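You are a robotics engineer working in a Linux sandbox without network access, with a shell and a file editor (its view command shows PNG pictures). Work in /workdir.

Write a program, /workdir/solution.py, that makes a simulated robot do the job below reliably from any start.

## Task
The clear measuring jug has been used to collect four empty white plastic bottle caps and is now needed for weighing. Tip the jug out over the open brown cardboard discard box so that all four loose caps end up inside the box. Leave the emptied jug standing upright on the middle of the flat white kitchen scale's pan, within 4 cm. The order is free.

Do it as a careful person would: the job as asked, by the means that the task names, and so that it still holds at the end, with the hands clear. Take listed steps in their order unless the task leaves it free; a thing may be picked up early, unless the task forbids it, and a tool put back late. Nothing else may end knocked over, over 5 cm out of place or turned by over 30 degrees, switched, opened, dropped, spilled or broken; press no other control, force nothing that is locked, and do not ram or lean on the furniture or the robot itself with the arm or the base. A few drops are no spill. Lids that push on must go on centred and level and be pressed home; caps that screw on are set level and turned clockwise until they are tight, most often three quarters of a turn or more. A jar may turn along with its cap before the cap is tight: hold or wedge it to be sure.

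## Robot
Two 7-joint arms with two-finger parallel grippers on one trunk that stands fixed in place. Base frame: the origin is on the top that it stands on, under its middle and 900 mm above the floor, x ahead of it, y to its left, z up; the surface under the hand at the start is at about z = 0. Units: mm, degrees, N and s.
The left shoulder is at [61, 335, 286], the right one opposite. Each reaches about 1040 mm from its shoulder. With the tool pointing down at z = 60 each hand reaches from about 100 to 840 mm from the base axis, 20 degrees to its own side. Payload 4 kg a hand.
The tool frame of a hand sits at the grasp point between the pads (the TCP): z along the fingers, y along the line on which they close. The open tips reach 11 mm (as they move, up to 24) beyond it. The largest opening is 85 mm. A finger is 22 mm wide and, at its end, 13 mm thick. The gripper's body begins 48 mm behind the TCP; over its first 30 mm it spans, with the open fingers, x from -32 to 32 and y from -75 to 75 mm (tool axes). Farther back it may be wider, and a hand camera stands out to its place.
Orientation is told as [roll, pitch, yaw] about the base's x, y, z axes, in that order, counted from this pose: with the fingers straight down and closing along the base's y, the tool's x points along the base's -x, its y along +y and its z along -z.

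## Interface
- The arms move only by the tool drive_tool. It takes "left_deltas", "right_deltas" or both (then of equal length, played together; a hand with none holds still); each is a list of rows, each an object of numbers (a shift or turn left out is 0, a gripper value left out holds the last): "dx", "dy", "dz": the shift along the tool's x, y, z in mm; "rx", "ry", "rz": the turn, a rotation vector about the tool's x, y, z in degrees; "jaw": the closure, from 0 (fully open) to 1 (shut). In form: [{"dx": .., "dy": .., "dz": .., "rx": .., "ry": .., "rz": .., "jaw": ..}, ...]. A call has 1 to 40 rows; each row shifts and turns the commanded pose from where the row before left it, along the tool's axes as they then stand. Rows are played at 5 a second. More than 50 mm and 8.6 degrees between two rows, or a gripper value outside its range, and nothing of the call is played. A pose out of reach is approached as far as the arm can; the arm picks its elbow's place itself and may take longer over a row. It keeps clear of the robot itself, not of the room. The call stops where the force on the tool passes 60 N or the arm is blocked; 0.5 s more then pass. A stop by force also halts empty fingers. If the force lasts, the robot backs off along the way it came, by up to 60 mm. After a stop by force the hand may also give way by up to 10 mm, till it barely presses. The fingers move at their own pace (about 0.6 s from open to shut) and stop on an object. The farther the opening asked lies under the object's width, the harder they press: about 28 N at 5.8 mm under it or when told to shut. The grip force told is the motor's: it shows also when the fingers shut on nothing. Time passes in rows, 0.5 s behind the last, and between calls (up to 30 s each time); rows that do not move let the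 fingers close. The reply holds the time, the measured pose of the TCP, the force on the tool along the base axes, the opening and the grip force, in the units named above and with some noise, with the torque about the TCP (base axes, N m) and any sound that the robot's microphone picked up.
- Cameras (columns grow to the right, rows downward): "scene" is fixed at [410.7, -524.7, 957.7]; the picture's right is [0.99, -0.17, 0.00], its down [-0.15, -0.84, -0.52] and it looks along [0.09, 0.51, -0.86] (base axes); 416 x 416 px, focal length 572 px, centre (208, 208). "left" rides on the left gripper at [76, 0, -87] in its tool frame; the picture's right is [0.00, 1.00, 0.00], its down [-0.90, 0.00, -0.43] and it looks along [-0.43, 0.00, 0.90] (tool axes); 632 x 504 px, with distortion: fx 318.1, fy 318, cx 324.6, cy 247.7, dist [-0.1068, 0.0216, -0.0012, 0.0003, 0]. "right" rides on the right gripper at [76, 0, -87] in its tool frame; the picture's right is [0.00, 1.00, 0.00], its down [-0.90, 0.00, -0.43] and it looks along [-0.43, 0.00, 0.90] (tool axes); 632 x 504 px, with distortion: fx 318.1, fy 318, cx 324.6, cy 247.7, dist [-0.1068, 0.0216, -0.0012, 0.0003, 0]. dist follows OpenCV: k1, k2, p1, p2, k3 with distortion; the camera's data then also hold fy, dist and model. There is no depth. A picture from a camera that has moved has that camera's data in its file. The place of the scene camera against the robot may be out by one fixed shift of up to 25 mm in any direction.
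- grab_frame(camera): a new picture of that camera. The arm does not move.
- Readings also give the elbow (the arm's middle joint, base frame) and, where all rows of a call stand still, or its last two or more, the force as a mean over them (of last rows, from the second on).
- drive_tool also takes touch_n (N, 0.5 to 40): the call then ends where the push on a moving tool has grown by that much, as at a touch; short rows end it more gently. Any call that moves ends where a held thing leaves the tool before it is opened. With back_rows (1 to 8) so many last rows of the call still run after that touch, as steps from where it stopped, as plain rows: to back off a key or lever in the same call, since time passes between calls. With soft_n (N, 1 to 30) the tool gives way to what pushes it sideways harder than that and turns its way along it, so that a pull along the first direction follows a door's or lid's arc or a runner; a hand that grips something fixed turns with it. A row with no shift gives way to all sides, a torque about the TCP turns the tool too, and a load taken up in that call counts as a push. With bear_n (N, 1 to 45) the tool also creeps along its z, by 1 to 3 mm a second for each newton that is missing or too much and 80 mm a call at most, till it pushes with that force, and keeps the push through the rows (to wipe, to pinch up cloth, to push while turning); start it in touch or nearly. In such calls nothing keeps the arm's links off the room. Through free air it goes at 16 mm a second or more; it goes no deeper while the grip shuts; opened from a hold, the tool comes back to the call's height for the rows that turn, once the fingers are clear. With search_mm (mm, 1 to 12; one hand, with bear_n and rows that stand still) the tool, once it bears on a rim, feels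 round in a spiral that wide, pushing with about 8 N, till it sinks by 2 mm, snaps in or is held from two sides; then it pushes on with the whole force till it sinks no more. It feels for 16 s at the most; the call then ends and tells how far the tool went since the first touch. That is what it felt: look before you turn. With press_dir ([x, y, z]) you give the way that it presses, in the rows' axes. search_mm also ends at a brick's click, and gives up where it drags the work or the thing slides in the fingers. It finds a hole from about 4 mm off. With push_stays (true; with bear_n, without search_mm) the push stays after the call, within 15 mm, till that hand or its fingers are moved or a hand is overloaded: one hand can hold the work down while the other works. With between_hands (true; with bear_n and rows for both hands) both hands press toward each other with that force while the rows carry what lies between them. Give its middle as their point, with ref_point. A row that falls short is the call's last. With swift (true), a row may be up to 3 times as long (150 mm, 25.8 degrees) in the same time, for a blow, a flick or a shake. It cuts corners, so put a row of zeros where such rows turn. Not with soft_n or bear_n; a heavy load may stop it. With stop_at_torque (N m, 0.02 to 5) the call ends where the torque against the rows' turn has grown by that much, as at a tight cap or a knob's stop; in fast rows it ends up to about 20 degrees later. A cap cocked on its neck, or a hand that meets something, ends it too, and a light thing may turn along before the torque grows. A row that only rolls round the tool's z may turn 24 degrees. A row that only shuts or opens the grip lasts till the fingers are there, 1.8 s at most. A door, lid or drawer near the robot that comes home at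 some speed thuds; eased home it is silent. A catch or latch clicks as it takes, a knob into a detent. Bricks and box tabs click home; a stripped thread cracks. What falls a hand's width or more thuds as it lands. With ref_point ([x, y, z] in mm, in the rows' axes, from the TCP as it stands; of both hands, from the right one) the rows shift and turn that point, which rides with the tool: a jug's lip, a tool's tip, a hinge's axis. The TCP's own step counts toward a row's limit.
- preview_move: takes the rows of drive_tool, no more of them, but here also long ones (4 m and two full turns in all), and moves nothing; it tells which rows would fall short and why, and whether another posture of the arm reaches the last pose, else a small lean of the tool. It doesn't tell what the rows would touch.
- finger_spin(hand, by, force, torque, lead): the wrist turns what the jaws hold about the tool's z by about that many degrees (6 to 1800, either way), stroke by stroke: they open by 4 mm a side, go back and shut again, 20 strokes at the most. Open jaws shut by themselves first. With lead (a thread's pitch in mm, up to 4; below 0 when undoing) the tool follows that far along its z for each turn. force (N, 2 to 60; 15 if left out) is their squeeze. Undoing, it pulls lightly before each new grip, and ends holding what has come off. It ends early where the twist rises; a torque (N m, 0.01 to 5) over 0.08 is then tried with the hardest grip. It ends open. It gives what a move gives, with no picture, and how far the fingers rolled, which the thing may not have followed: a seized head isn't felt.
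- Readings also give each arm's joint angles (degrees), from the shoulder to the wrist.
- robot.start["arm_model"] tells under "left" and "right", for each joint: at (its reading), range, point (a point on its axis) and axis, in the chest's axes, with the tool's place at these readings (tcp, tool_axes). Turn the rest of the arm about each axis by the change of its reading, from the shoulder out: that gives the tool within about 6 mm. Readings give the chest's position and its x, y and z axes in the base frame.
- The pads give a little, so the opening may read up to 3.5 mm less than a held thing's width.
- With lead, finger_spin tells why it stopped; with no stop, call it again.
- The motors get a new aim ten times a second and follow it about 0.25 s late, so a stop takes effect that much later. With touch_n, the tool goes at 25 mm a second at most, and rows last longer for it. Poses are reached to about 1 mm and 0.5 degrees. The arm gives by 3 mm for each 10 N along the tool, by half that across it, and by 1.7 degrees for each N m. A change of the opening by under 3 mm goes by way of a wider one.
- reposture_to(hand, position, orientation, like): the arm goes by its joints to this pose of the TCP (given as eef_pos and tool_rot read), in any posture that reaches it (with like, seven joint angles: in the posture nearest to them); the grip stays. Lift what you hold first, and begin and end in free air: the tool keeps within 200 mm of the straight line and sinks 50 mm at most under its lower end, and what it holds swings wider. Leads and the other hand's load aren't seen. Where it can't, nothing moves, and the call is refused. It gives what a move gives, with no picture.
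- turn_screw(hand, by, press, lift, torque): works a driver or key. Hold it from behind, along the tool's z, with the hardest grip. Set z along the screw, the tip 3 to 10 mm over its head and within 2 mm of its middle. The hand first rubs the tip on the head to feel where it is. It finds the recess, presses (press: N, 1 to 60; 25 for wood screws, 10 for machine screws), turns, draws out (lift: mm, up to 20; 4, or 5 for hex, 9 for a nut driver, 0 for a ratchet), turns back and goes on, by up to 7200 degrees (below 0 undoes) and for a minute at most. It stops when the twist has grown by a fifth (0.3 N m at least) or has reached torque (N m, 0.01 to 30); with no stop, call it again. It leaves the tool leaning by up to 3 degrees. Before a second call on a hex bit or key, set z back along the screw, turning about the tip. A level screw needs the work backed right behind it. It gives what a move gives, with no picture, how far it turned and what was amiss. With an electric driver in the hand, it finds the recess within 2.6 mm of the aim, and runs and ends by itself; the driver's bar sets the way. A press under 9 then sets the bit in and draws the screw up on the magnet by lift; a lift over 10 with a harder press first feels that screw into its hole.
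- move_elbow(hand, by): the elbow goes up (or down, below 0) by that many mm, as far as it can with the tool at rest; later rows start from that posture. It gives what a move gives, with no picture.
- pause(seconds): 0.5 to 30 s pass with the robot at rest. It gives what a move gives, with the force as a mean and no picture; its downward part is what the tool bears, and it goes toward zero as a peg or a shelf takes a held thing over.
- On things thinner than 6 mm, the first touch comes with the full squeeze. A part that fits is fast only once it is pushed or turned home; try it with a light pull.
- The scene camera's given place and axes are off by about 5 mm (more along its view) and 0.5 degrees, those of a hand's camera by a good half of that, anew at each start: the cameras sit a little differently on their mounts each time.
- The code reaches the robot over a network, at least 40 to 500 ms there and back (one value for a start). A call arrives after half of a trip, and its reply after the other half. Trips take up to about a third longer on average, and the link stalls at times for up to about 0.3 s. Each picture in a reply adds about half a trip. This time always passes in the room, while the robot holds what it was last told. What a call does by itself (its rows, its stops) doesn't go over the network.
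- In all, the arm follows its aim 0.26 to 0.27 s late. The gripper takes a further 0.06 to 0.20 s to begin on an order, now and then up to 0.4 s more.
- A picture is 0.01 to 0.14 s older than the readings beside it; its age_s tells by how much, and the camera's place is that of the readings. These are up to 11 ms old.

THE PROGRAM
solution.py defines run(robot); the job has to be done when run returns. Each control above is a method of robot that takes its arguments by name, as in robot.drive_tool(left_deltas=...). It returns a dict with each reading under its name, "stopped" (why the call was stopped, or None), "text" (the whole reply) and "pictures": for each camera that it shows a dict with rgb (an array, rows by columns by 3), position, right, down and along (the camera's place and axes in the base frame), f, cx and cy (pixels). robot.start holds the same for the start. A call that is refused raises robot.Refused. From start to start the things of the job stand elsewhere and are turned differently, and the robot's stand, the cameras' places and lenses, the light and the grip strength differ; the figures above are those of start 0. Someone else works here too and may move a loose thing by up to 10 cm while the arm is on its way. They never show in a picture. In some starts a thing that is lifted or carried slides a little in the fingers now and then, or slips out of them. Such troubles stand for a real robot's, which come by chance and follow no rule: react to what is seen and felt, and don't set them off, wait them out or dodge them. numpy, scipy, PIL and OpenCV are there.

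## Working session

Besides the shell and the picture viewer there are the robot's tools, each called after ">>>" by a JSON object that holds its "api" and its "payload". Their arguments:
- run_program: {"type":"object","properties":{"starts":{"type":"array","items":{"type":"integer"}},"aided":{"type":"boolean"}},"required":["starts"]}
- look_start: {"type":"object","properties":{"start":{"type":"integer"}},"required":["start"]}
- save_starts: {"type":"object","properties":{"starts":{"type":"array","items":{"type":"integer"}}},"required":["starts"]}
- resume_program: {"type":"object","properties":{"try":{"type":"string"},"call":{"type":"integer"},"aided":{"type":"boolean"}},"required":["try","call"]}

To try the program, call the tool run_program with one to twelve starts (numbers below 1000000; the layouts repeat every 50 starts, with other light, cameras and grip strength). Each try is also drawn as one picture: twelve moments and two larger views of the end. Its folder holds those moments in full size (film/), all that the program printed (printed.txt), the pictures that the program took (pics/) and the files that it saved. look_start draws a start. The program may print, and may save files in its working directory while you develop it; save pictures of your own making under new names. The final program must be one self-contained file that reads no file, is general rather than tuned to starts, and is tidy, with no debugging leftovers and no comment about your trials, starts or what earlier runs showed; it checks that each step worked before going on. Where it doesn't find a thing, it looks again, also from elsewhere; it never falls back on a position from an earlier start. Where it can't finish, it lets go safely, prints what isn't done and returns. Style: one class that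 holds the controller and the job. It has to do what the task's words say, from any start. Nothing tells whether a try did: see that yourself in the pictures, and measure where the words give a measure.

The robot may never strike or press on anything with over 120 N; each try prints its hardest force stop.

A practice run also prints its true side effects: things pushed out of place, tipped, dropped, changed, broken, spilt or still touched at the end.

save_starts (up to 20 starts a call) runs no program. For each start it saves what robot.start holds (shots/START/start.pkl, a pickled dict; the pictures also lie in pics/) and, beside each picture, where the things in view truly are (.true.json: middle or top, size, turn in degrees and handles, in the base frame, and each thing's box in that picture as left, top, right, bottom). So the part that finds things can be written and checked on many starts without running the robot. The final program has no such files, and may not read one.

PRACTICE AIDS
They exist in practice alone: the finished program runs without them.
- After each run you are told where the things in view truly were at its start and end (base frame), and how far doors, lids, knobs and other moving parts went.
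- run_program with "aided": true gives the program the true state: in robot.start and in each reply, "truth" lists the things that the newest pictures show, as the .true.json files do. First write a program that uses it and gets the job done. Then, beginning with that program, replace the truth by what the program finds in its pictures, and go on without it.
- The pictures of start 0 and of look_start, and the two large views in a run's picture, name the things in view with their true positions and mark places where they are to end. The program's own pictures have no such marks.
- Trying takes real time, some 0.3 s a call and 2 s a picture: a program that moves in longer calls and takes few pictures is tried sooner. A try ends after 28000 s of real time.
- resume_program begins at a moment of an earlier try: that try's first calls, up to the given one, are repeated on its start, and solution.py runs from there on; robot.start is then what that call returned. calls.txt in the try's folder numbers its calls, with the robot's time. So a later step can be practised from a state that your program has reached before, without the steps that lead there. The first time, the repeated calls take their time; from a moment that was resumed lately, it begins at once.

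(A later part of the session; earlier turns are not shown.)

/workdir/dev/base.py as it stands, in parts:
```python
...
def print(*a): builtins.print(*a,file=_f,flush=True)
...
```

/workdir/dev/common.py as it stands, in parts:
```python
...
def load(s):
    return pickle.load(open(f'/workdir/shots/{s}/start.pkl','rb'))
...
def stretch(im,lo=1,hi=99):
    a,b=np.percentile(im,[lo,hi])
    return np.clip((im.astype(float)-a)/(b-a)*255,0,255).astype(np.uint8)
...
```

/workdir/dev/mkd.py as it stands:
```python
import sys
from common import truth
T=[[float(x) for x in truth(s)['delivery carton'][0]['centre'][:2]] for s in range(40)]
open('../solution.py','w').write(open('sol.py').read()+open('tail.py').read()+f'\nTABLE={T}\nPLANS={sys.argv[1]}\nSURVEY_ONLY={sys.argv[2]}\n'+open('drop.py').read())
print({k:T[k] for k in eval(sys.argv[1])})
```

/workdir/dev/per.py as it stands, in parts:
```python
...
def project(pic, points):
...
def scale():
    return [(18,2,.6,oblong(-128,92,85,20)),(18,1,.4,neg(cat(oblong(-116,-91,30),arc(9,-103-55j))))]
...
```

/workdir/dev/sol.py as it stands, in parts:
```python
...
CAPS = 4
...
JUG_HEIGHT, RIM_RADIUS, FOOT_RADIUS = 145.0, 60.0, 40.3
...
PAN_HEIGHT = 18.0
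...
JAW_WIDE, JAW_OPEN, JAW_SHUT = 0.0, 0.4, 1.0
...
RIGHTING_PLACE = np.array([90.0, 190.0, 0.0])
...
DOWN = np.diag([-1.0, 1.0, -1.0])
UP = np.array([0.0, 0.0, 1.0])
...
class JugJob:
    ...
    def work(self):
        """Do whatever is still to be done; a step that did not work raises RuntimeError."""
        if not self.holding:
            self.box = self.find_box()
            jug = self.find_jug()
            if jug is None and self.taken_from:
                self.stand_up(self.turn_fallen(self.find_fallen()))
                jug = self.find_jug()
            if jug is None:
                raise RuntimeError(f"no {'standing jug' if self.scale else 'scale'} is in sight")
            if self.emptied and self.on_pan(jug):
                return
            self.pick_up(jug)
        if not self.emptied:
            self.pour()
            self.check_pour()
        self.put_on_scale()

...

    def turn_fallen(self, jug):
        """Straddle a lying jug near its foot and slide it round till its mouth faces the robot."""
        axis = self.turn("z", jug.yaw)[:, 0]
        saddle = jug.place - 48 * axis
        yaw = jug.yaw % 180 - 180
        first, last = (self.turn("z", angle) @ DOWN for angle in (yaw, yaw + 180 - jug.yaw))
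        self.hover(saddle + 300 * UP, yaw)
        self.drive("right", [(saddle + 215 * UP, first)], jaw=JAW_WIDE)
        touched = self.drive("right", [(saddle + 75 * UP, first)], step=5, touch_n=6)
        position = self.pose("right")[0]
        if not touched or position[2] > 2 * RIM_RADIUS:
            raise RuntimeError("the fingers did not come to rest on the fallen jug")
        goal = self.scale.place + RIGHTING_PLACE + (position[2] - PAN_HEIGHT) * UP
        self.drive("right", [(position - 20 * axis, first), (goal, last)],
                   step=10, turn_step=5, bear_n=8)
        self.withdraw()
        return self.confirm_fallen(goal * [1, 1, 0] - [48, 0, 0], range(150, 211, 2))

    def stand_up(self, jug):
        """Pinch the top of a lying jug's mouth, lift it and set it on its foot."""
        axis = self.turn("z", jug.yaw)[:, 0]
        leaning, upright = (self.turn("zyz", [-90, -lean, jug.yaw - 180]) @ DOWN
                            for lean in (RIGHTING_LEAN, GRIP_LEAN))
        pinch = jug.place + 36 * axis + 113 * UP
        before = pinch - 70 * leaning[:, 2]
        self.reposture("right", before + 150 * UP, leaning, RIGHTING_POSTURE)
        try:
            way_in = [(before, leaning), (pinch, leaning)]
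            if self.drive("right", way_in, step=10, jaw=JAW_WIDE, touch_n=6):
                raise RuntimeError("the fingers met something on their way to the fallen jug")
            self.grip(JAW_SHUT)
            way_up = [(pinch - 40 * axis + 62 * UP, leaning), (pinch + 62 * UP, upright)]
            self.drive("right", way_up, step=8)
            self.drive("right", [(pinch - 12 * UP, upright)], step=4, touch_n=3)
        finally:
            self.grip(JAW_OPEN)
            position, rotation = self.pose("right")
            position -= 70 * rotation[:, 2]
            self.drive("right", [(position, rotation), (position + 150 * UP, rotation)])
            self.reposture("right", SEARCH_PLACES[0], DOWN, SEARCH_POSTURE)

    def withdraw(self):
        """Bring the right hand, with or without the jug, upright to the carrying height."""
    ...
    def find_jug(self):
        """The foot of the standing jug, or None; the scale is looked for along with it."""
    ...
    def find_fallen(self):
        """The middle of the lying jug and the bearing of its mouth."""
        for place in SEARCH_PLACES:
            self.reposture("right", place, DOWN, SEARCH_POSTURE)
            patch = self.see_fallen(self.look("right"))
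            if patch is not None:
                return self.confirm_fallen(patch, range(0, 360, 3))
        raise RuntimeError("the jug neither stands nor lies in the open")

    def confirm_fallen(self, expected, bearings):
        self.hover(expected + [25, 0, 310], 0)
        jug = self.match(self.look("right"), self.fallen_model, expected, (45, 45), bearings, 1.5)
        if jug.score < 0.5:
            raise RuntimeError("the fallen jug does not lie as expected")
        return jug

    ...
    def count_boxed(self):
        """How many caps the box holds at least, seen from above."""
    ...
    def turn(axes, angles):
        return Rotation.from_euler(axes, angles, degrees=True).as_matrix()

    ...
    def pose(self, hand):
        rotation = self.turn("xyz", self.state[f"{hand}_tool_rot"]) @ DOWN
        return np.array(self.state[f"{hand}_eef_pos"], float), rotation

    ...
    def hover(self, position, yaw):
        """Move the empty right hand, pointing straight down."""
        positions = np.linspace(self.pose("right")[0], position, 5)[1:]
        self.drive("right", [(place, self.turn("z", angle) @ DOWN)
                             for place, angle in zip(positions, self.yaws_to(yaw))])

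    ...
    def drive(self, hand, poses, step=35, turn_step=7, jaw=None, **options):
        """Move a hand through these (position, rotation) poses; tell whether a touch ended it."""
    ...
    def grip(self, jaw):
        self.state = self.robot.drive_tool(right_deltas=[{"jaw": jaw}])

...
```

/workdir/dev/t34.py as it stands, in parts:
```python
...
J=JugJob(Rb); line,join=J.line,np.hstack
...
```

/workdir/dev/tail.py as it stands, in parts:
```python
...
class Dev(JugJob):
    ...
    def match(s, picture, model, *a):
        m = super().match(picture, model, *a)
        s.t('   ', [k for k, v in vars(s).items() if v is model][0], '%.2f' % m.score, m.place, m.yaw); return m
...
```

```bash
cd /workdir/dev; cat t34.py; cat common.py; cat lk.py; cat ../runs/036_start91012/trace.txt | tail -60 | cut -c1-260
```

```text
from common import *
import sol, sys, time, glob
from sol import *
np.set_printoptions(precision=0,suppress=True,linewidth=200)
class Rb: start=None
J=JugJob(Rb); line,join=J.line,np.hstack
sides=join([line(-66-51j,66-60j), line(66+60j,-66+51j)])
model=[(55.,True,0.6,sides),(97.,True,0.2,line(-75+25j,-75-25j)),(116.,True,0.2,line(69-30j,69+30j))]
def tr(T):
    t=[t for t in T or [] if t['name']=='measuring jug']
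    if not t: return None
    t=t[0]; c=np.array(t['centre']); d=np.array(t['handles'][0])-c; d/=np.linalg.norm(d)
    return (c-14.5*d), (np.degrees(np.arctan2(d[1],d[0]))+90)%180, t['tilt']
if __name__=='__main__':
  for s in (0,1,2,8,9,10,11,3,7):
    L=pickle.load(open(f'../runs/031_start{90000+s}/looks.pkl','rb'))
    for w,c,p,T in L[-4:]:
        t0=time.time(); m=J.match(p,model,*J.search_area(None),range(0,360,5),3.0); t1=time.time()-t0
        st=max(J.match(p,J.jug_model,J.search_area(None)[0]+h*UP,J.search_area(None)[1],range(0,90,10),1.5).score for h in (0,18))
        print(s,'%.2f'%m.score,m.place,m.yaw,'true',tr(T),'standing %.2f'%st,'%.1fs'%t1)
import pickle, json, numpy as np, cv2
def load(s):
    return pickle.load(open(f'/workdir/shots/{s}/start.pkl','rb'))
def truth(s):
    out={}
    for c in ('left','right','scene'):
        for t in json.load(open(f'/workdir/shots/{s}/pics/000_{c}.true.json'))['things']:
            out.setdefault(t['name'],[])
            t={k:v for k,v in t.items() if k!='box'}
            if t not in out[t['name']]: out[t['name']].append(t)
    return out
def project(p, X):
    X=np.asarray(X,float)
    d=X-np.asarray(p['position'])
    x=d@np.asarray(p['right']); y=d@np.asarray(p['down']); z=d@np.asarray(p['along'])
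    x=x/z; y=y/z
    if 'dist' in p:
        k1,k2,p1,p2,k3=p['dist']
        r2=x*x+y*y
        k=1+k1*r2+k2*r2*r2+k3*r2**3
        x,y=x*k+2*p1*x*y+p2*(r2+2*x*x), y*k+p1*(r2+2*y*y)+2*p2*x*y
    return np.stack([p['cx']+p['f']*x, p['cy']+p.get('fy',p['f'])*y],-1)
def stretch(im,lo=1,hi=99):
    a,b=np.percentile(im,[lo,hi])
    return np.clip((im.astype(float)-a)/(b-a)*255,0,255).astype(np.uint8)
def ortho(p,z,x0=200,x1=760,y0=-450,y1=600,res=1.0):
    xs=np.arange(x0,x1,res); ys=np.arange(y0,y1,res)
    X,Y=np.meshgrid(xs,ys,indexing='ij')
    uv=project(p,np.stack([X,Y,np.full_like(X,z)],-1)).astype(np.float32)
    return cv2.remap(p['rgb'],uv[...,0],uv[...,1],cv2.INTER_LINEAR)
def jug_axis(s):
    j=truth(s)['measuring jug'][0]
    a=np.radians(j['yaw']); u=np.array([np.cos(a),np.sin(a)])
    return np.array(j['centre'][:2])-14.5*u,u
import glob
def views(pattern,tag,cam):
    out=[]
    for d in sorted(sum([glob.glob(f'/workdir/runs/{p}_*') for p in pattern.split(',')],[])):
        L=pickle.load(open(d+'/log.pkl','rb')); T={}
        for t,r in L:
            for x in (r.get('truth') or []):
                if x['name']!='bottle cap': T[x['name']]=x
            if t==tag and cam in (r.get('pictures') or {}): out.append((d.split('/')[-1],r['pictures'][cam],dict(T,caps=[x for x in r.get('truth') or [] if x['name']=='bottle cap' and x['centre'][2]<170])))
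    return out
def taxis(T):
    j=T['measuring jug']; a=np.radians(j['yaw'])
    return np.array(j['centre'][:2])-14.5*np.array([np.cos(a),np.sin(a)]),j['yaw']
def patch(p,c,yaw,z,hu,hv,res):
    a=np.radians(yaw); u=np.array([np.cos(a),np.sin(a)]); v=np.array([-u[1],u[0]])
    U,V=np.meshgrid(np.arange(-hu,hu+res/2,res),np.arange(-hv,hv+res/2,res),indexing='ij')
    P=np.dstack([c[0]+U*u[0]+V*v[0],c[1]+U*u[1]+V*v[1],np.full(U.shape,float(z))])
    uv=project(p,P).astype(np.float32)
    return cv2.remap(p['rgb'].astype(np.float32),uv[...,0],uv[...,1],cv2.INTER_CUBIC)
import sys
from common import *
ims=[]
for a in sys.argv[1:]:
    r,ks=a.split(':'); L=pickle.load(open(f'../runs/{r}/looks.pkl','rb'))
    for k in ks.split(','):
        w,c,p,_=L[int(k)]; im=cv2.resize(stretch(p['rgb'],0.5,99.8),(474,378),interpolation=cv2.INTER_AREA)
        cv2.putText(im,f'{r} {k} {w}',(3,14),0,0.45,(255,0,0),1); ims.append(im)
while len(ims)%3: ims.append(ims[0]*0)
cv2.imwrite('z.png',np.vstack([np.hstack(ims[i:i+3]) for i in range(0,len(ims),3)])[:,:,::-1])
rep:find_jug<find_jug r t 324.2 [420, -200, 430] Fz -0.2 w 51.3 0.2 q [20, 10, 1, 73, 0, 97, 161] el 702
 look 47 right ([484.0, -32.0, 51.0], [[480.0, -111.0, 36.0]], 86)
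    scale_model 0.81 [ 451. -205.   18.] 0.0
    jug_model 0.50 [691. -19.   0.] 20.0
    jug_model 0.51 [680.5 -25.   18. ] 20.0
rep:find_jug<find_jug r t 328.9 [330, -30, 400] Fz -1.1 w 51.3 0.0 q [35, 13, -17, 75, 4, 92, 128] el 697
 look 48 right ([484.0, -32.0, 51.0], [[480.0, -111.0, 36.0]], 86)
    scale_model 0.83 [ 451. -205.   18.] 0.0
    jug_model 0.52 [692.5 186.5   0. ] 20.0
    jug_model 0.53 [674.5 177.5  18. ] 20.0
rep:find_fallen<work r t 332.9 [420, -30, 430] Fz 0.6 w 51.3 0.1 q [37, 23, -5, 55, 2, 102, 139] el 672
 look 49 right ([484.0, -32.0, 51.0], [[480.0, -111.0, 36.0]], 86)
    see_fallen [495.1 -17.4   0. ]
play<confirm_fallen r t 334.8 [521, -16, 311] Fz -0.1 w 51.3 0.0 q [33, 36, -3, 56, 2, 89, 145] el 625
 look 50 right ([484.0, -32.0, 51.0], [[480.0, -111.0, 36.0]], 86)
    fallen_model 0.84 [487.6 -15.9   0. ] 183.0
play<turn_fallen r t 341.0 [535, -14, 300] Fz -0.2 w 51.3 0.0 q [49, 40, 36, 56, -22, 90, -18] el 609
play<turn_fallen r t 342.2 [536, -15, 215] Fz 0.0 w 85.5 0.0 q [50, 42, 34, 67, -23, 77, -15] el 595
play<turn_fallen r t 348.3 [536, -14, 91] Fz 0.8 w 85.5 0.0 q [50, 50, 31, 77, -26, 61, -12] el 559 stopped in row 27 (right hand): the force on the tool changed by as much as was asked; the commanded pose now lies on the row's line, as far along as the tool g
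play<turn_fallen r t 349.7 [544, -14, 90] Fz 7.0 w 85.5 0.1 q [49, 50, 31, 76, -27, 61, -14] el 553
grip r t 350.7 [544, -15, 93] Fz 11.6 w 83.7 34.2 q [49, 50, 31, 76, -27, 61, -14] el 554
play<withdraw r t 351.8 [543, -14, 120] Fz 12.2 w 51.1 0.0 q [49, 48, 32, 74, -25, 65, -16] el 564 stopped in row 3 (right hand): the held thing left the tool; the commanded pose is now the measured one
grip r t 352.6 [542, -14, 119] Fz 6.0 w 51.3 1.6 q [49, 48, 32, 74, -25, 65, -16] el 564
play<withdraw r t 354.4 [543, -15, 306] Fz -0.1 w 50.8 0.1 q [47, 40, 34, 52, -21, 92, -21] el 604
 look 51 left ([482.0, -33.0, 48.0], [[472.0, -105.0, 13.0]], 86)
    see_box Box(place=array([426.5, 271.9,   0. ]), size=array([268.9, 178.2]), yaw=88.45184326171875)
rep:find_jug<find_jug r t 363.5 [420, -30, 430] Fz 0.0 w 50.8 0.0 q [38, 23, -4, 56, 1, 102, 139] el 674
 look 52 right ([482.0, -33.0, 48.0], [[472.0, -105.0, 13.0]], 86)
    scale_model 0.81 [ 451. -205.   18.] 0.0
    jug_model 0.53 [ 455.5 -347.5    0. ] 20.0
    jug_model 0.47 [ 680.5 -196.    18. ] 70.0
rep:find_jug<find_jug r t 367.3 [399, 71, 400] Fz -0.7 w 50.8 0.2 q [47, 31, -6, 47, 3, 102, 129] el 645
 look 53 right ([482.0, -33.0, 48.0], [[472.0, -105.0, 13.0]], 86)
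    scale_model 0.82 [ 451. -205.   18.] 0.0
    jug_model 0.53 [445. 173.   0.] 0.0
    jug_model 0.50 [ 454. -343.   18.] 20.0
rep:find_jug<find_jug r t 372.1 [420, -201, 430] Fz 0.2 w 50.8 0.1 q [17, 10, -3, 73, 0, 97, 160] el 702
 look 54 right ([482.0, -33.0, 48.0], [[472.0, -105.0, 13.0]], 86)
    scale_model 0.80 [ 451. -205.   18.] 0.0
    jug_model 0.49 [691.  -20.5   0. ] 20.0
    jug_model 0.51 [680.5 -25.   18. ] 20.0
rep:find_jug<find_jug r t 376.6 [330, -30, 400] Fz 0.2 w 50.8 0.0 q [35, 13, -17, 75, 4, 93, 128] el 697
 look 55 right ([482.0, -33.0, 48.0], [[472.0, -105.0, 13.0]], 86)
    scale_model 0.84 [ 451. -205.   18.] 0.0
    jug_model 0.48 [634.  159.5   0. ] 20.0
    jug_model 0.53 [676.  177.5  18. ] 20.0
rep:find_fallen<work r t 380.5 [420, -30, 429] Fz -0.3 w 50.8 0.1 q [37, 23, -4, 56, 2, 102, 139] el 675
 look 56 right ([482.0, -33.0, 48.0], [[472.0, -105.0, 13.0]], 86)
    see_fallen [500.3 -19.7   0. ]
play<confirm_fallen r t 382.4 [526, -20, 312] Fz 0.8 w 50.8 0.0 q [32, 36, -2, 55, 1, 89, 146] el 628
 look 57 right ([482.0, -33.0, 48.0], [[472.0, -105.0, 13.0]], 86)
    fallen_model 0.82 [485.3 -18.2   0. ] 180.0
play<turn_fallen r t 388.6 [532, -18, 297] Fz 0.0 w 50.8 0.1 q [50, 39, 37, 58, -22, 90, -20] el 611
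play<turn_fallen r t 389.9 [533, -18, 218] Fz 0.6 w 85.2 0.2 q [50, 42, 35, 68, -23, 78, -17] el 598
play<turn_fallen r t 395.9 [535, -19, 93] Fz 1.3 w 85.3 0.1 q [50, 49, 32, 78, -27, 61, -14] el 559 stopped in row 27 (right hand): the force on the tool changed by as much as was asked; the commanded pose now lies on the row's line, as far along as the tool g
play<turn_fallen r t 397.3 [543, -15, 92] Fz 7.3 w 85.3 0.1 q [50, 50, 32, 76, -27, 61, -14] el 555
grip r t 398.4 [543, -14, 93] Fz 7.7 w 84.3 29.0 q [49, 50, 32, 76, -27, 61, -14] el 558
play<withdraw r t 399.5 [541, -14, 136] Fz 3.9 w 51.9 0.1 q [50, 46, 32, 74, -25, 66, -16] el 576 stopped in row 3 (right hand): the held thing left the tool; the commanded pose is now the measured one
grip r t 400.3 [540, -14, 134] Fz -1.3 w 51.2 0.1 q [50, 47, 32, 74, -25, 66, -16] el 576
play<withdraw r t 402.1 [542, -14, 308] Fz 0.1 w 51.2 0.1 q [48, 40, 34, 53, -21, 92, -21] el 607
```

```bash
cd /workdir/dev; cat ../runs/035_start90009/trace.txt | cut -c1-260; for d in ../runs/036_*; do echo $d; grep -n "DROP\|fallen" $d/trace.txt | head -8 | cut -c1-160; head -3 $d/printed.txt; done
```

```text
 look 0 right
    scale_model 0.79 [ 493. -259.   18.] 0.0
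 look 1 right
   TRUE [453.0, -17.0, 48.0] [[384.0, 6.0, 13.0]] 86 [465.4 -21.1   0. ] 73.5
go<attempt r t 88.0 [453, -66, 300] Fz -0.3 w 51.0 0.1 q [44, 23, 16, 79, -6, 79, 46] el 673
go<attempt r t 89.7 [451, -66, 126] Fz -0.7 w 84.9 0.0 q [43, 34, 14, 97, -10, 51, 49] el 637
go<attempt r t 92.4 [452, -66, 93] Fz 0.9 w 85.2 1.3 q [43, 37, 14, 99, -12, 46, 50] el 621 stopped in row 11 (right hand): the force on the tool changed by as much as was asked; the commanded pose now lies on the row's line, as far along as the tool got
 look 2 right
   TRUE [450.0, -15.0, 49.0] [[381.0, 12.0, 19.0]] 86 [462.5 -19.9   0. ] 70.0
go<attempt r t 97.7 [593, -60, 92] Fz 8.5 w 85.5 1.5 q [19, 52, -16, 68, 14, 62, 144] el 548
 look 3 right
   TRUE [542.0, -76.0, 49.0] [[535.0, -150.0, 19.0]] 86 [543.3 -62.6   0. ] 176.0
go<attempt r t 99.8 [590, -58, 318] Fz -0.1 w 85.0 0.0 q [20, 43, -19, 42, 13, 96, 147] el 594
 look 4 right
   TRUE [541.0, -80.0, 48.0] [[534.0, -152.0, 13.0]] 86 [542.3 -67.    0. ] 176.5
rep:go<attempt r t 109.2 [439, -60, 304] Fz -0.8 w 85.0 0.0 q [59, 10, -5, 119, 67, 52, -22] el 702
go<attempt r t 110.8 [439, -58, 142] Fz -0.4 w 85.0 0.1 q [63, 32, -1, 130, 98, 46, -67] el 641
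 look 5 right
   TRUE [541.0, -80.0, 48.0] [[534.0, -152.0, 13.0]] 86 [542.3 -67.    0. ] 176.5
go<attempt r t 114.0 [496, -65, 114] Fz 0.1 w 85.0 0.1 q [55, 38, 1, 127, 109, 43, -72] el 614
 look 6 right
   TRUE [541.0, -80.0, 48.0] [[534.0, -152.0, 13.0]] 86 [542.3 -67.    0. ] 176.5
grip r t 116.1 [499, -66, 121] Fz 8.8 w 26.8 20.0 q [56, 39, 1, 127, 110, 46, -73] el 614
 look 7 right
   TRUE [539.0, -79.0, 51.0] [[529.0, -151.0, 14.0]] 83 [540.8 -66.2   0. ] 175.5
go<attempt r t 118.4 [534, -66, 164] Fz -2.3 w 4.6 24.4 q [52, 31, 4, 120, 96, 33, -49] el 646
 look 8 right
   TRUE [532.0, -75.0, 85.0] [[502.0, -144.0, 55.0]] 52 [537.4 -62.6   0. ] 170.5
go<attempt r t 120.9 [505, -65, 174] Fz -2.3 w 4.0 23.6 q [11, 38, -34, 86, 26, 61, 34] el 624
 look 9 right
   TRUE [449.0, -72.0, 116.0] [[404.0, -139.0, 114.0]] 9 [457.1 -60.    0. ] 147.5
go<attempt r t 124.1 [505, -67, 134] Fz -0.7 w 4.0 24.2 q [12, 40, -33, 89, 28, 56, 33] el 610 stopped in row 12 (right hand): the force on the tool changed by as much as was asked; the commanded pose now lies on the row's line, as far along as the tool got
 look 10 right
   TRUE [449.0, -75.0, 77.0] [[403.0, -141.0, 76.0]] 8 [457.3 -63.1   0. ] 146.0
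grip r t 125.4 [506, -67, 134] Fz -0.9 w 51.7 0.1 q [12, 40, -33, 89, 28, 56, 33] el 610
withdraw<go r t 127.2 [505, -66, 306] Fz 0.0 w 51.4 0.0 q [12, 31, -36, 71, 21, 81, 40] el 649
 look 11 right
   TRUE [458.0, -74.0, 73.0] [[409.0, -138.0, 80.0]] 0 [466.8 -62.5   0. ] 137.5
../runs/036_start91012
45:DROP
71:rep:find_fallen<work r t 97.0 [420, -30, 430] Fz -0.5 w 51.5 0.1 q [37, 23, -4, 55, 2, 102, 139] el 671
73:    see_fallen [399.6  39.5   0. ]
74:play<confirm_fallen r t 98.6 [423, 39, 309] Fz -0.7 w 51.5 0.1 q [43, 29, -4, 67, 2, 83, 133] el 653
76:    fallen_model 0.58 [402.6  41.    0. ] 81.0
77:play<turn_fallen r t 103.0 [395, -7, 301] Fz 0.1 w 51.5 0.1 q [54, 22, 15, 81, -6, 78, 43] el 676
78:play<turn_fallen r t 104.2 [395, -6, 214] Fz 0.0 w 85.4 0.0 q [54, 26, 16, 91, -8, 64, 44] el 661
79:play<turn_fallen r t 109.8 [395, -6, 99] Fz 1.3 w 85.4 0.2 q [53, 36, 14, 100, -11, 46, 47] el 628 stopped in row 25 (right hand): the force on the tool chan
layout 12 drop ('check_pour', 1, 0.1)
Setback: the jug's wall is not between the fingers
Setback: the right arm was stopped: stopped in row 3 (right hand): the held thing left the tool; the commanded pose is now the measured one
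../runs/036_start91013
45:DROP
71:rep:find_fallen<work r t 94.3 [420, -29, 430] Fz -0.6 w 51.1 0.1 q [38, 22, -4, 56, 1, 102, 139] el 673
73:    see_fallen [372.2 -10.    0. ]
74:play<confirm_fallen r t 96.0 [398, -12, 309] Fz 0.0 w 51.1 0.1 q [39, 22, -6, 79, 2, 80, 135] el 677
76:    fallen_model 0.66 [373.7 -13.    0. ] 87.0
77:play<turn_fallen r t 100.0 [370, -60, 301] Fz -1.2 w 51.1 0.0 q [51, 15, 13, 91, -4, 75, 50] el 692
78:play<turn_fallen r t 101.2 [371, -59, 214] Fz 0.6 w 85.0 0.1 q [50, 20, 12, 101, -4, 60, 50] el 684
79:play<turn_fallen r t 107.1 [372, -61, 93] Fz 1.8 w 85.8 0.0 q [48, 31, 10, 111, -8, 39, 54] el 648 stopped in row 27 (right hand): the force on the tool chan
layout 13 drop ('check_pour', 1, 0.5)
Setback: the jug's wall is not between the fingers
Setback: the right arm was stopped: stopped in row 3 (right hand): the held thing left the tool; the commanded pose is now the measured one
../runs/036_start91014
45:DROP
71:rep:find_fallen<work r t 97.4 [420, -30, 430] Fz -0.6 w 51.6 0.1 q [38, 23, -4, 55, 2, 102, 139] el 674
73:    see_fallen [298.4  43.8   0. ]
74:play<confirm_fallen r t 99.4 [324, 44, 310] Fz 0.1 w 51.6 0.0 q [50, 21, -6, 80, 2, 79, 123] el 682
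76:    fallen_model 0.57 [259.4  43.8   0. ] 180.0
77:play<turn_fallen r t 106.0 [307, 44, 300] Fz -0.5 w 51.6 0.1 q [76, 20, 28, 84, -10, 77, -48] el 677
78:play<turn_fallen r t 107.5 [306, 44, 215] Fz 0.5 w 85.2 0.1 q [74, 25, 26, 95, -12, 64, -45] el 667
79:play<turn_fallen r t 113.5 [308, 43, 94] Fz 0.6 w 85.7 0.4 q [72, 35, 22, 104, -18, 44, -40] el 630 stopped in row 27 (right hand): the force on the tool cha
layout 14 drop ('check_pour', 1, 0.9)
Setback: the jug's wall is not between the fingers
Setback: the right arm was stopped: stopped in row 3 (right hand): the held thing left the tool; the commanded pose is now the measured one
../runs/036_start91015
82:DROP
108:rep:find_fallen<work r t 144.6 [420, -30, 430] Fz -0.2 w 50.7 0.0 q [38, 23, -4, 55, 2, 102, 139] el 675
110:    see_fallen [420.9   7.    0. ]
111:play<confirm_fallen r t 146.3 [446, 8, 312] Fz -0.1 w 50.7 0.2 q [39, 29, -3, 68, 2, 84, 138] el 654
113:    fallen_model 0.70 [422.4 -15.5   0. ] 90.0
114:play<turn_fallen r t 150.4 [422, -64, 298] Fz 0.5 w 50.7 0.1 q [47, 20, 15, 84, -5, 76, 59] el 681
115:play<turn_fallen r t 151.7 [422, -66, 213] Fz 1.1 w 85.2 0.1 q [47, 24, 16, 94, -7, 62, 61] el 668
116:play<turn_fallen r t 158.0 [424, -60, 88] Fz 0.9 w 85.2 0.1 q [44, 35, 12, 103, -10, 42, 62] el 629 stopped in row 28 (right hand): the force on the tool ch
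layout 15 drop ('put_on_scale', 1, 1)
Setback: only 3 caps show in the box
Setback: the jug's wall is not between the fingers
../runs/036_start91016
56:DROP
82:rep:find_fallen<work r t 108.2 [420, -30, 429] Fz -0.3 w 51.9 0.1 q [37, 23, -5, 55, 2, 102, 139] el 676
84:    see_fallen [514.5  19.5   0. ]
85:play<confirm_fallen r t 110.4 [541, 20, 311] Fz 0.6 w 51.9 0.0 q [35, 42, -3, 44, 2, 94, 143] el 598
87:    fallen_model 0.77 [516.   16.5   0. ] 81.0
88:play<turn_fallen r t 114.9 [507, -32, 300] Fz -1.0 w 51.9 0.1 q [44, 32, 19, 65, -10, 84, 54] el 642
89:play<turn_fallen r t 116.2 [511, -30, 216] Fz -0.4 w 85.2 0.1 q [43, 36, 17, 74, -10, 72, 55] el 626
90:play<turn_fallen r t 122.3 [507, -30, 96] Fz 1.1 w 85.2 0.1 q [43, 43, 16, 85, -13, 53, 57] el 592 stopped in row 27 (right hand): the force on the tool chan
layout 16 drop ('put_on_scale', 2, 1)
Setback: the jug's wall is not between the fingers
Setback: the right arm was stopped: stopped in row 4 (right hand): the held thing left the tool; the commanded pose is now the measured one
../runs/036_start91017
57:DROP
83:rep:find_fallen<work r t 105.9 [420, -30, 430] Fz 0.3 w 50.7 0.0 q [37, 23, -5, 56, 2, 102, 139] el 676
85:    see_fallen [446.1 -64.7   0. ]
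86:play<confirm_fallen r t 107.6 [474, -65, 309] Fz 0.3 w 50.7 0.0 q [31, 26, -3, 73, 1, 82, 146] el 666
88:    fallen_model 0.69 [444.6 -79.7   0. ] 75.0
89:play<turn_fallen r t 112.0 [430, -126, 301] Fz 0.1 w 50.7 0.2 q [42, 16, 17, 89, -5, 75, 51] el 686
90:play<turn_fallen r t 113.2 [434, -127, 214] Fz 0.5 w 84.7 0.0 q [41, 21, 18, 99, -7, 61, 54] el 675
91:play<turn_fallen r t 119.2 [429, -125, 90] Fz 1.1 w 85.7 0.8 q [39, 32, 15, 109, -12, 40, 58] el 641 stopped in row 27 (right hand): the force on the tool ch
layout 17 drop ('put_on_scale', 3, 0.2)
Setback: the jug's wall is not between the fingers
Setback: the right arm was stopped: stopped in row 3 (right hand): the held thing left the tool; the commanded pose is now the measured one
../runs/036_start91018
44:DROP
layout 18 drop ('withdraw', 2, 0.85)
Setback: the jug's wall is not between the fingers
Done: the four caps are in the box and the empty jug stands on the scale.
../runs/036_start91019
31:DROP
57:rep:find_fallen<work r t 78.1 [420, -30, 430] Fz -0.3 w 51.5 0.0 q [37, 23, -4, 55, 2, 102, 139] el 673
59:    see_fallen None
60:rep:find_fallen<work r t 80.6 [400, 70, 400] Fz -0.2 w 51.5 0.0 q [47, 31, -6, 47, 3, 102, 129] el 645
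62:    see_fallen None
63:rep:find_fallen<work r t 83.9 [420, -200, 430] Fz 0.2 w 51.5 0.1 q [19, 10, -1, 73, 0, 97, 160] el 702
65:    see_fallen None
66:rep:find_fallen<work r t 87.2 [330, -30, 400] Fz 0.6 w 51.5 0.1 q [37, 13, -15, 75, 4, 92, 129] el 696
layout 19 drop ('pour', 1, 0.5)
Setback: the jug's wall is not between the fingers
Setback: the jug neither stands nor lies in the open
```

```bash
cd /workdir/dev; cat > t38.py <<'EOF'
from t34 import *
def full(T,near):
    t=[t for t in T if t['name']=='measuring jug'][0]
    c=np.array(t['centre']); d=np.array(t['handles'][0])-c; L=np.linalg.norm(d); d/=L
    hs=near+np.arange(-80,80,.25); z=np.cos(np.radians(t['tilt'])); s=np.sin(np.radians(t['tilt']))
    h=hs[np.argmin(np.abs(s*np.cos(np.radians(hs))*d[0]+s*np.sin(np.radians(hs))*d[1]+z*d[2]-7/81))]
    ax=np.array([s*np.cos(np.radians(h)),s*np.sin(np.radians(h)),z]); r=d-(d@ax)*ax; r/=np.linalg.norm(r)
    m=c-14.5*r
    return m,h,t['tilt'],r
def cases(runs,most=2):
    for d in sorted(sum([glob.glob(f'../runs/{r}_*') for r in runs.split(',')],[])):
        L=pickle.load(open(d+'/looks.pkl','rb')); k=0
        for w,c,p,T in L:
            if w.startswith('confirm_fallen') and k<most and T and any(t['name']=='measuring jug' for t in T):
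                t=[t for t in T if t['name']=='measuring jug'][0]; dd=np.array(t['handles'][0])-t['centre']
                yield d[-5:],p,*full(T,90 if abs(dd[0])>abs(dd[1]) else 180); k+=1
if __name__=='__main__':
    ims=[]
    for n,p,mid,h,tilt,r in cases('036'):
        m=J.match(p,J.fallen_model,mid*[1,1,0]+[7,-9,0],(45,45),range(0,360,3),1.5)
        e=(m.place-mid)@J.turn('z',h)
        print(n,mid,h,tilt,np.round(r,2).tolist(),'score %.2f'%m.score,'err',e[:2],m.yaw-h)
        im=stretch(p['rgb'],20,99.5).copy(); im=cv2.resize(im,None,fx=2,fy=2,interpolation=cv2.INTER_CUBIC)
        for z,_,_,o in J.fallen_model:
            q=o[0][::5]*np.exp(1j*np.radians(h))
            for u,v in project(p,np.c_[q.real+mid[0],q.imag+mid[1],0*q.real+z])*2+.5: cv2.circle(im,(int(u),int(v)),1,(255,0,0),-1)
        u,v=project(p,mid)*2; im=np.pad(im,((200,200),(200,200),(0,0)))
        ims.append(im[int(v)+20:int(v)+380,int(u):int(u)+400])
    cv2.imwrite('z.png',np.vstack([np.hstack(ims[i:i+4]) for i in (0,4,8)])[:,:,::-1])
EOF
python t38.py
```

```text
91012 [397.  37.  54.] 81.25 86 [-0.88, 0.17, -0.45] score 0.59 err [ 6. -6.] -0.25
91012 [488. -19.  54.] 178.75 86 [-0.05, -0.89, -0.45] score 0.85 err [-2. -2.] -1.75
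91013 [370. -12.  54.] 88.75 86 [-0.9, 0.05, -0.44] score 0.67 err [ 0. -4.] -1.75
91013 [438. -68.  54.] 182.0 86 [0.0, -0.9, -0.44] score 0.79 err [-2.  0.] 1.0
91014 [260.  46.  54.] 177.25 86 [0.01, 0.9, -0.44] score 0.56 err [0. 2.] 2.75
91014 [486.  44.  54.] 177.25 86 [0.01, 0.9, -0.44] score 0.79 err [3. 0.] -0.25
91015 [424.  11.  54.] 91.25 86 [-0.9, 0.01, -0.44] score 0.72 err [-27.   1.] -1.25
91015 [458. -17.  54.] 181.25 86 [-0.01, -0.9, -0.44] score 0.83 err [ 0. -3.] -1.25
91016 [512.  11.  54.] 83.25 86 [-0.89, 0.14, -0.44] score 0.77 err [ 6. -3.] -2.25
91016 [544. -24.  55.] 183.5 86 [0.04, -0.95, -0.32] score 0.82 err [-3. -3.] -0.5
91017 [446. -66.  54.] 76.25 86 [-0.86, 0.24, -0.45] score 0.70 err [-14.  -1.] -1.25
91017 [474. -67.  54.] 178.75 86 [-0.05, -0.9, -0.44] score 0.84 err [-1. -2.] -1.75
```

View /workdir/dev/z.png

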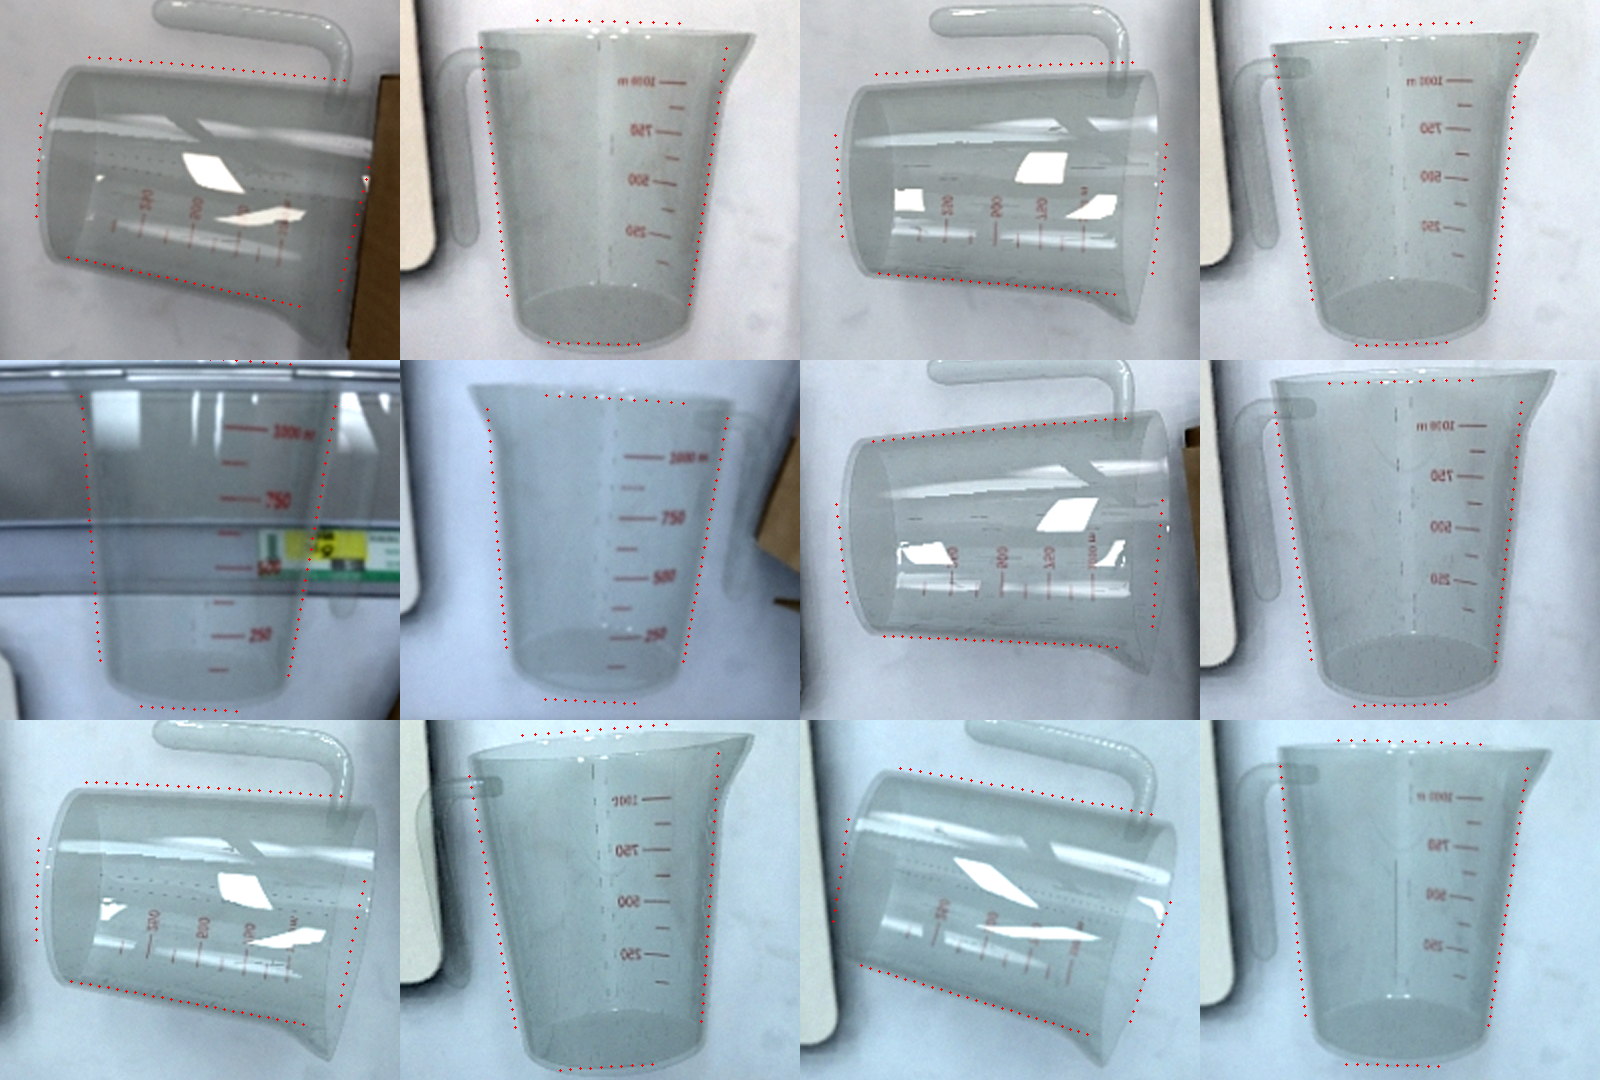

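```bash
cd /workdir/dev; python - <<'EOF'
s=open('sol.py').read()
old=s[s.index('    def turn_fallen(self, jug):'):s.index('    def stand_up(self, jug):')]
new='''    def turn_fallen(self, jug):
        """Straddle a lying jug near its foot and slide it round till its mouth faces the robot."""
        yaw, swivel = jug.yaw % 180 - 180, 180 - jug.yaw
        jug = self.confirm_fallen(jug.place, yaw, jug.yaw + np.arange(-10, 11, 2))
        axis = self.turn("z", jug.yaw)[:, 0]
        saddle = jug.place - 48 * axis
        first, halfway, last = (self.turn("z", yaw + part * swivel) @ DOWN for part in (0, 0.5, 1))
        self.drive("right", [(saddle + 160 * UP, first)], jaw=JAW_WIDE)
        touched = self.drive("right", [(saddle + 75 * UP, first)], step=5, touch_n=6)
        position = self.pose("right")[0] - 20 * axis
        if not touched or position[2] > 2 * RIM_RADIUS:
            raise RuntimeError("the fingers did not come to rest on the fallen jug")
        goal = self.scale.place + RIGHTING_PLACE + (position[2] - PAN_HEIGHT) * UP
        self.drive("right", [(position, first), ((position + goal) / 2, halfway), (goal, last)],
                   step=10, turn_step=5, bear_n=8)
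        self.withdraw()
        return self.confirm_fallen(goal * [1, 1, 0] - [48, 0, 0], 0, range(150, 211, 2))

'''
s=s.replace(old,new)
s=s.replace('''        if not self.holding:
            self.grip(JAW_OPEN)
        mouth, turn''','''        if not self.holding and self.state["right_width"] < RIM_RADIUS / 2:
            self.grip(JAW_OPEN)
        mouth, turn''')
s=s.replace('return self.confirm_fallen(patch, range(0, 360, 3))','return self.confirm_fallen(patch, 0, range(0, 360, 3))')
s=s.replace('''    def confirm_fallen(self, expected, bearings):
        self.hover(expected + [25, 0, 310], 0)
''','''    def confirm_fallen(self, expected, yaw, bearings):
        self.hover(expected + self.turn("z", yaw) @ [25, 0, 310], yaw)
''')
open('sol.py','w').write(s)
EOF
grep -n "DROP" -B1 -A3 ../runs/036_start91012/trace.txt | cut -c1-200; for d in 91012 91013 91014 91015 91016 91017; do echo $d; grep -n "" ../runs/036_start$d/calls.txt | sed -n '1,3p' | cut -c1-150; done; sed -n 20,45p ../runs/036_start91012/calls.txt | cut -c1-150
```

```text
44-play<withdraw r t 61.4 [406, 17, 303] Fz -2.4 w 4.8 32.7 q [53, 28, 11, 71, -2, 84, -48] el 658
45:DROP
46-play<check_pour r t 64.8 [444, -78, 306] Fz 0.6 w 0.0 28.4 q [43, 23, 12, 78, -2, 82, -36] el 671
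47-grip r t 68.0 [444, -78, 306] Fz 0.8 w 51.5 0.0 q [43, 23, 12, 78, -2, 82, -36] el 671
48-play<withdraw r t 68.8 [444, -78, 306] Fz 0.6 w 51.5 0.1 q [43, 23, 12, 78, -2, 82, -36] el 671
91012
1:1 7.2 s reposture_to
2:2 7.3 s grab_frame
3:3 9.1 s reposture_to
91013
1:1 7.3 s reposture_to
2:2 7.4 s grab_frame
3:3 9.8 s reposture_to
91014
1:1 7.5 s reposture_to
2:2 7.6 s grab_frame
3:3 9.4 s reposture_to
91015
1:1 7.5 s reposture_to
2:2 7.7 s grab_frame
3:3 9.7 s reposture_to
91016
1:1 7.6 s reposture_to
2:2 7.8 s grab_frame
3:3 10.1 s reposture_to
91017
1:1 7.2 s reposture_to
2:2 7.3 s grab_frame
3:3 9.7 s reposture_to
20 42.1 s grab_frame
21 42.3 s grab_frame
22 45.8 s drive_tool
23 45.9 s grab_frame
24 48.2 s drive_tool
25 52.0 s drive_tool
26 54.6 s drive_tool
27 58.2 s drive_tool
28 61.4 s drive_tool
29 62.6 s drive_tool
30 63.7 s pause
31 64.8 s drive_tool
32 66.3 s pause
33 68.0 s drive_tool
34 68.8 s drive_tool
35 68.8 s grab_frame
36 78.6 s reposture_to
37 78.7 s grab_frame
38 82.9 s reposture_to
39 83.0 s grab_frame
40 88.2 s reposture_to
41 88.3 s grab_frame
42 93.0 s reposture_to
43 93.0 s grab_frame
44 97.0 s reposture_to
45 97.1 s grab_frame
```

```bash
cd /workdir/dev; python - <<'EOF'
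s=open('sol.py').read()
s=s.replace('''            jug = self.find_jug()
            if jug is None and self.taken_from:
''','''            jug = self.find_jug()
            if self.pours and not self.emptied:
                self.boxed = self.count_boxed()
                self.emptied = self.boxed >= CAPS
            if jug is None and self.taken_from:
''')
open('sol.py','w').write(s)
EOF
python mkd.py "{12:('check_pour',1,.1),13:('check_pour',1,.5),14:('check_pour',1,.9),15:('put_on_scale',1,1),16:('put_on_scale',2,1),17:('put_on_scale',3,.2)}" False
```

```text
{12: [430.0, 242.0], 13: [362.0, 214.0], 14: [448.0, 270.0], 15: [474.0, 222.0], 16: [481.0, 241.0], 17: [451.0, 203.0]}
```

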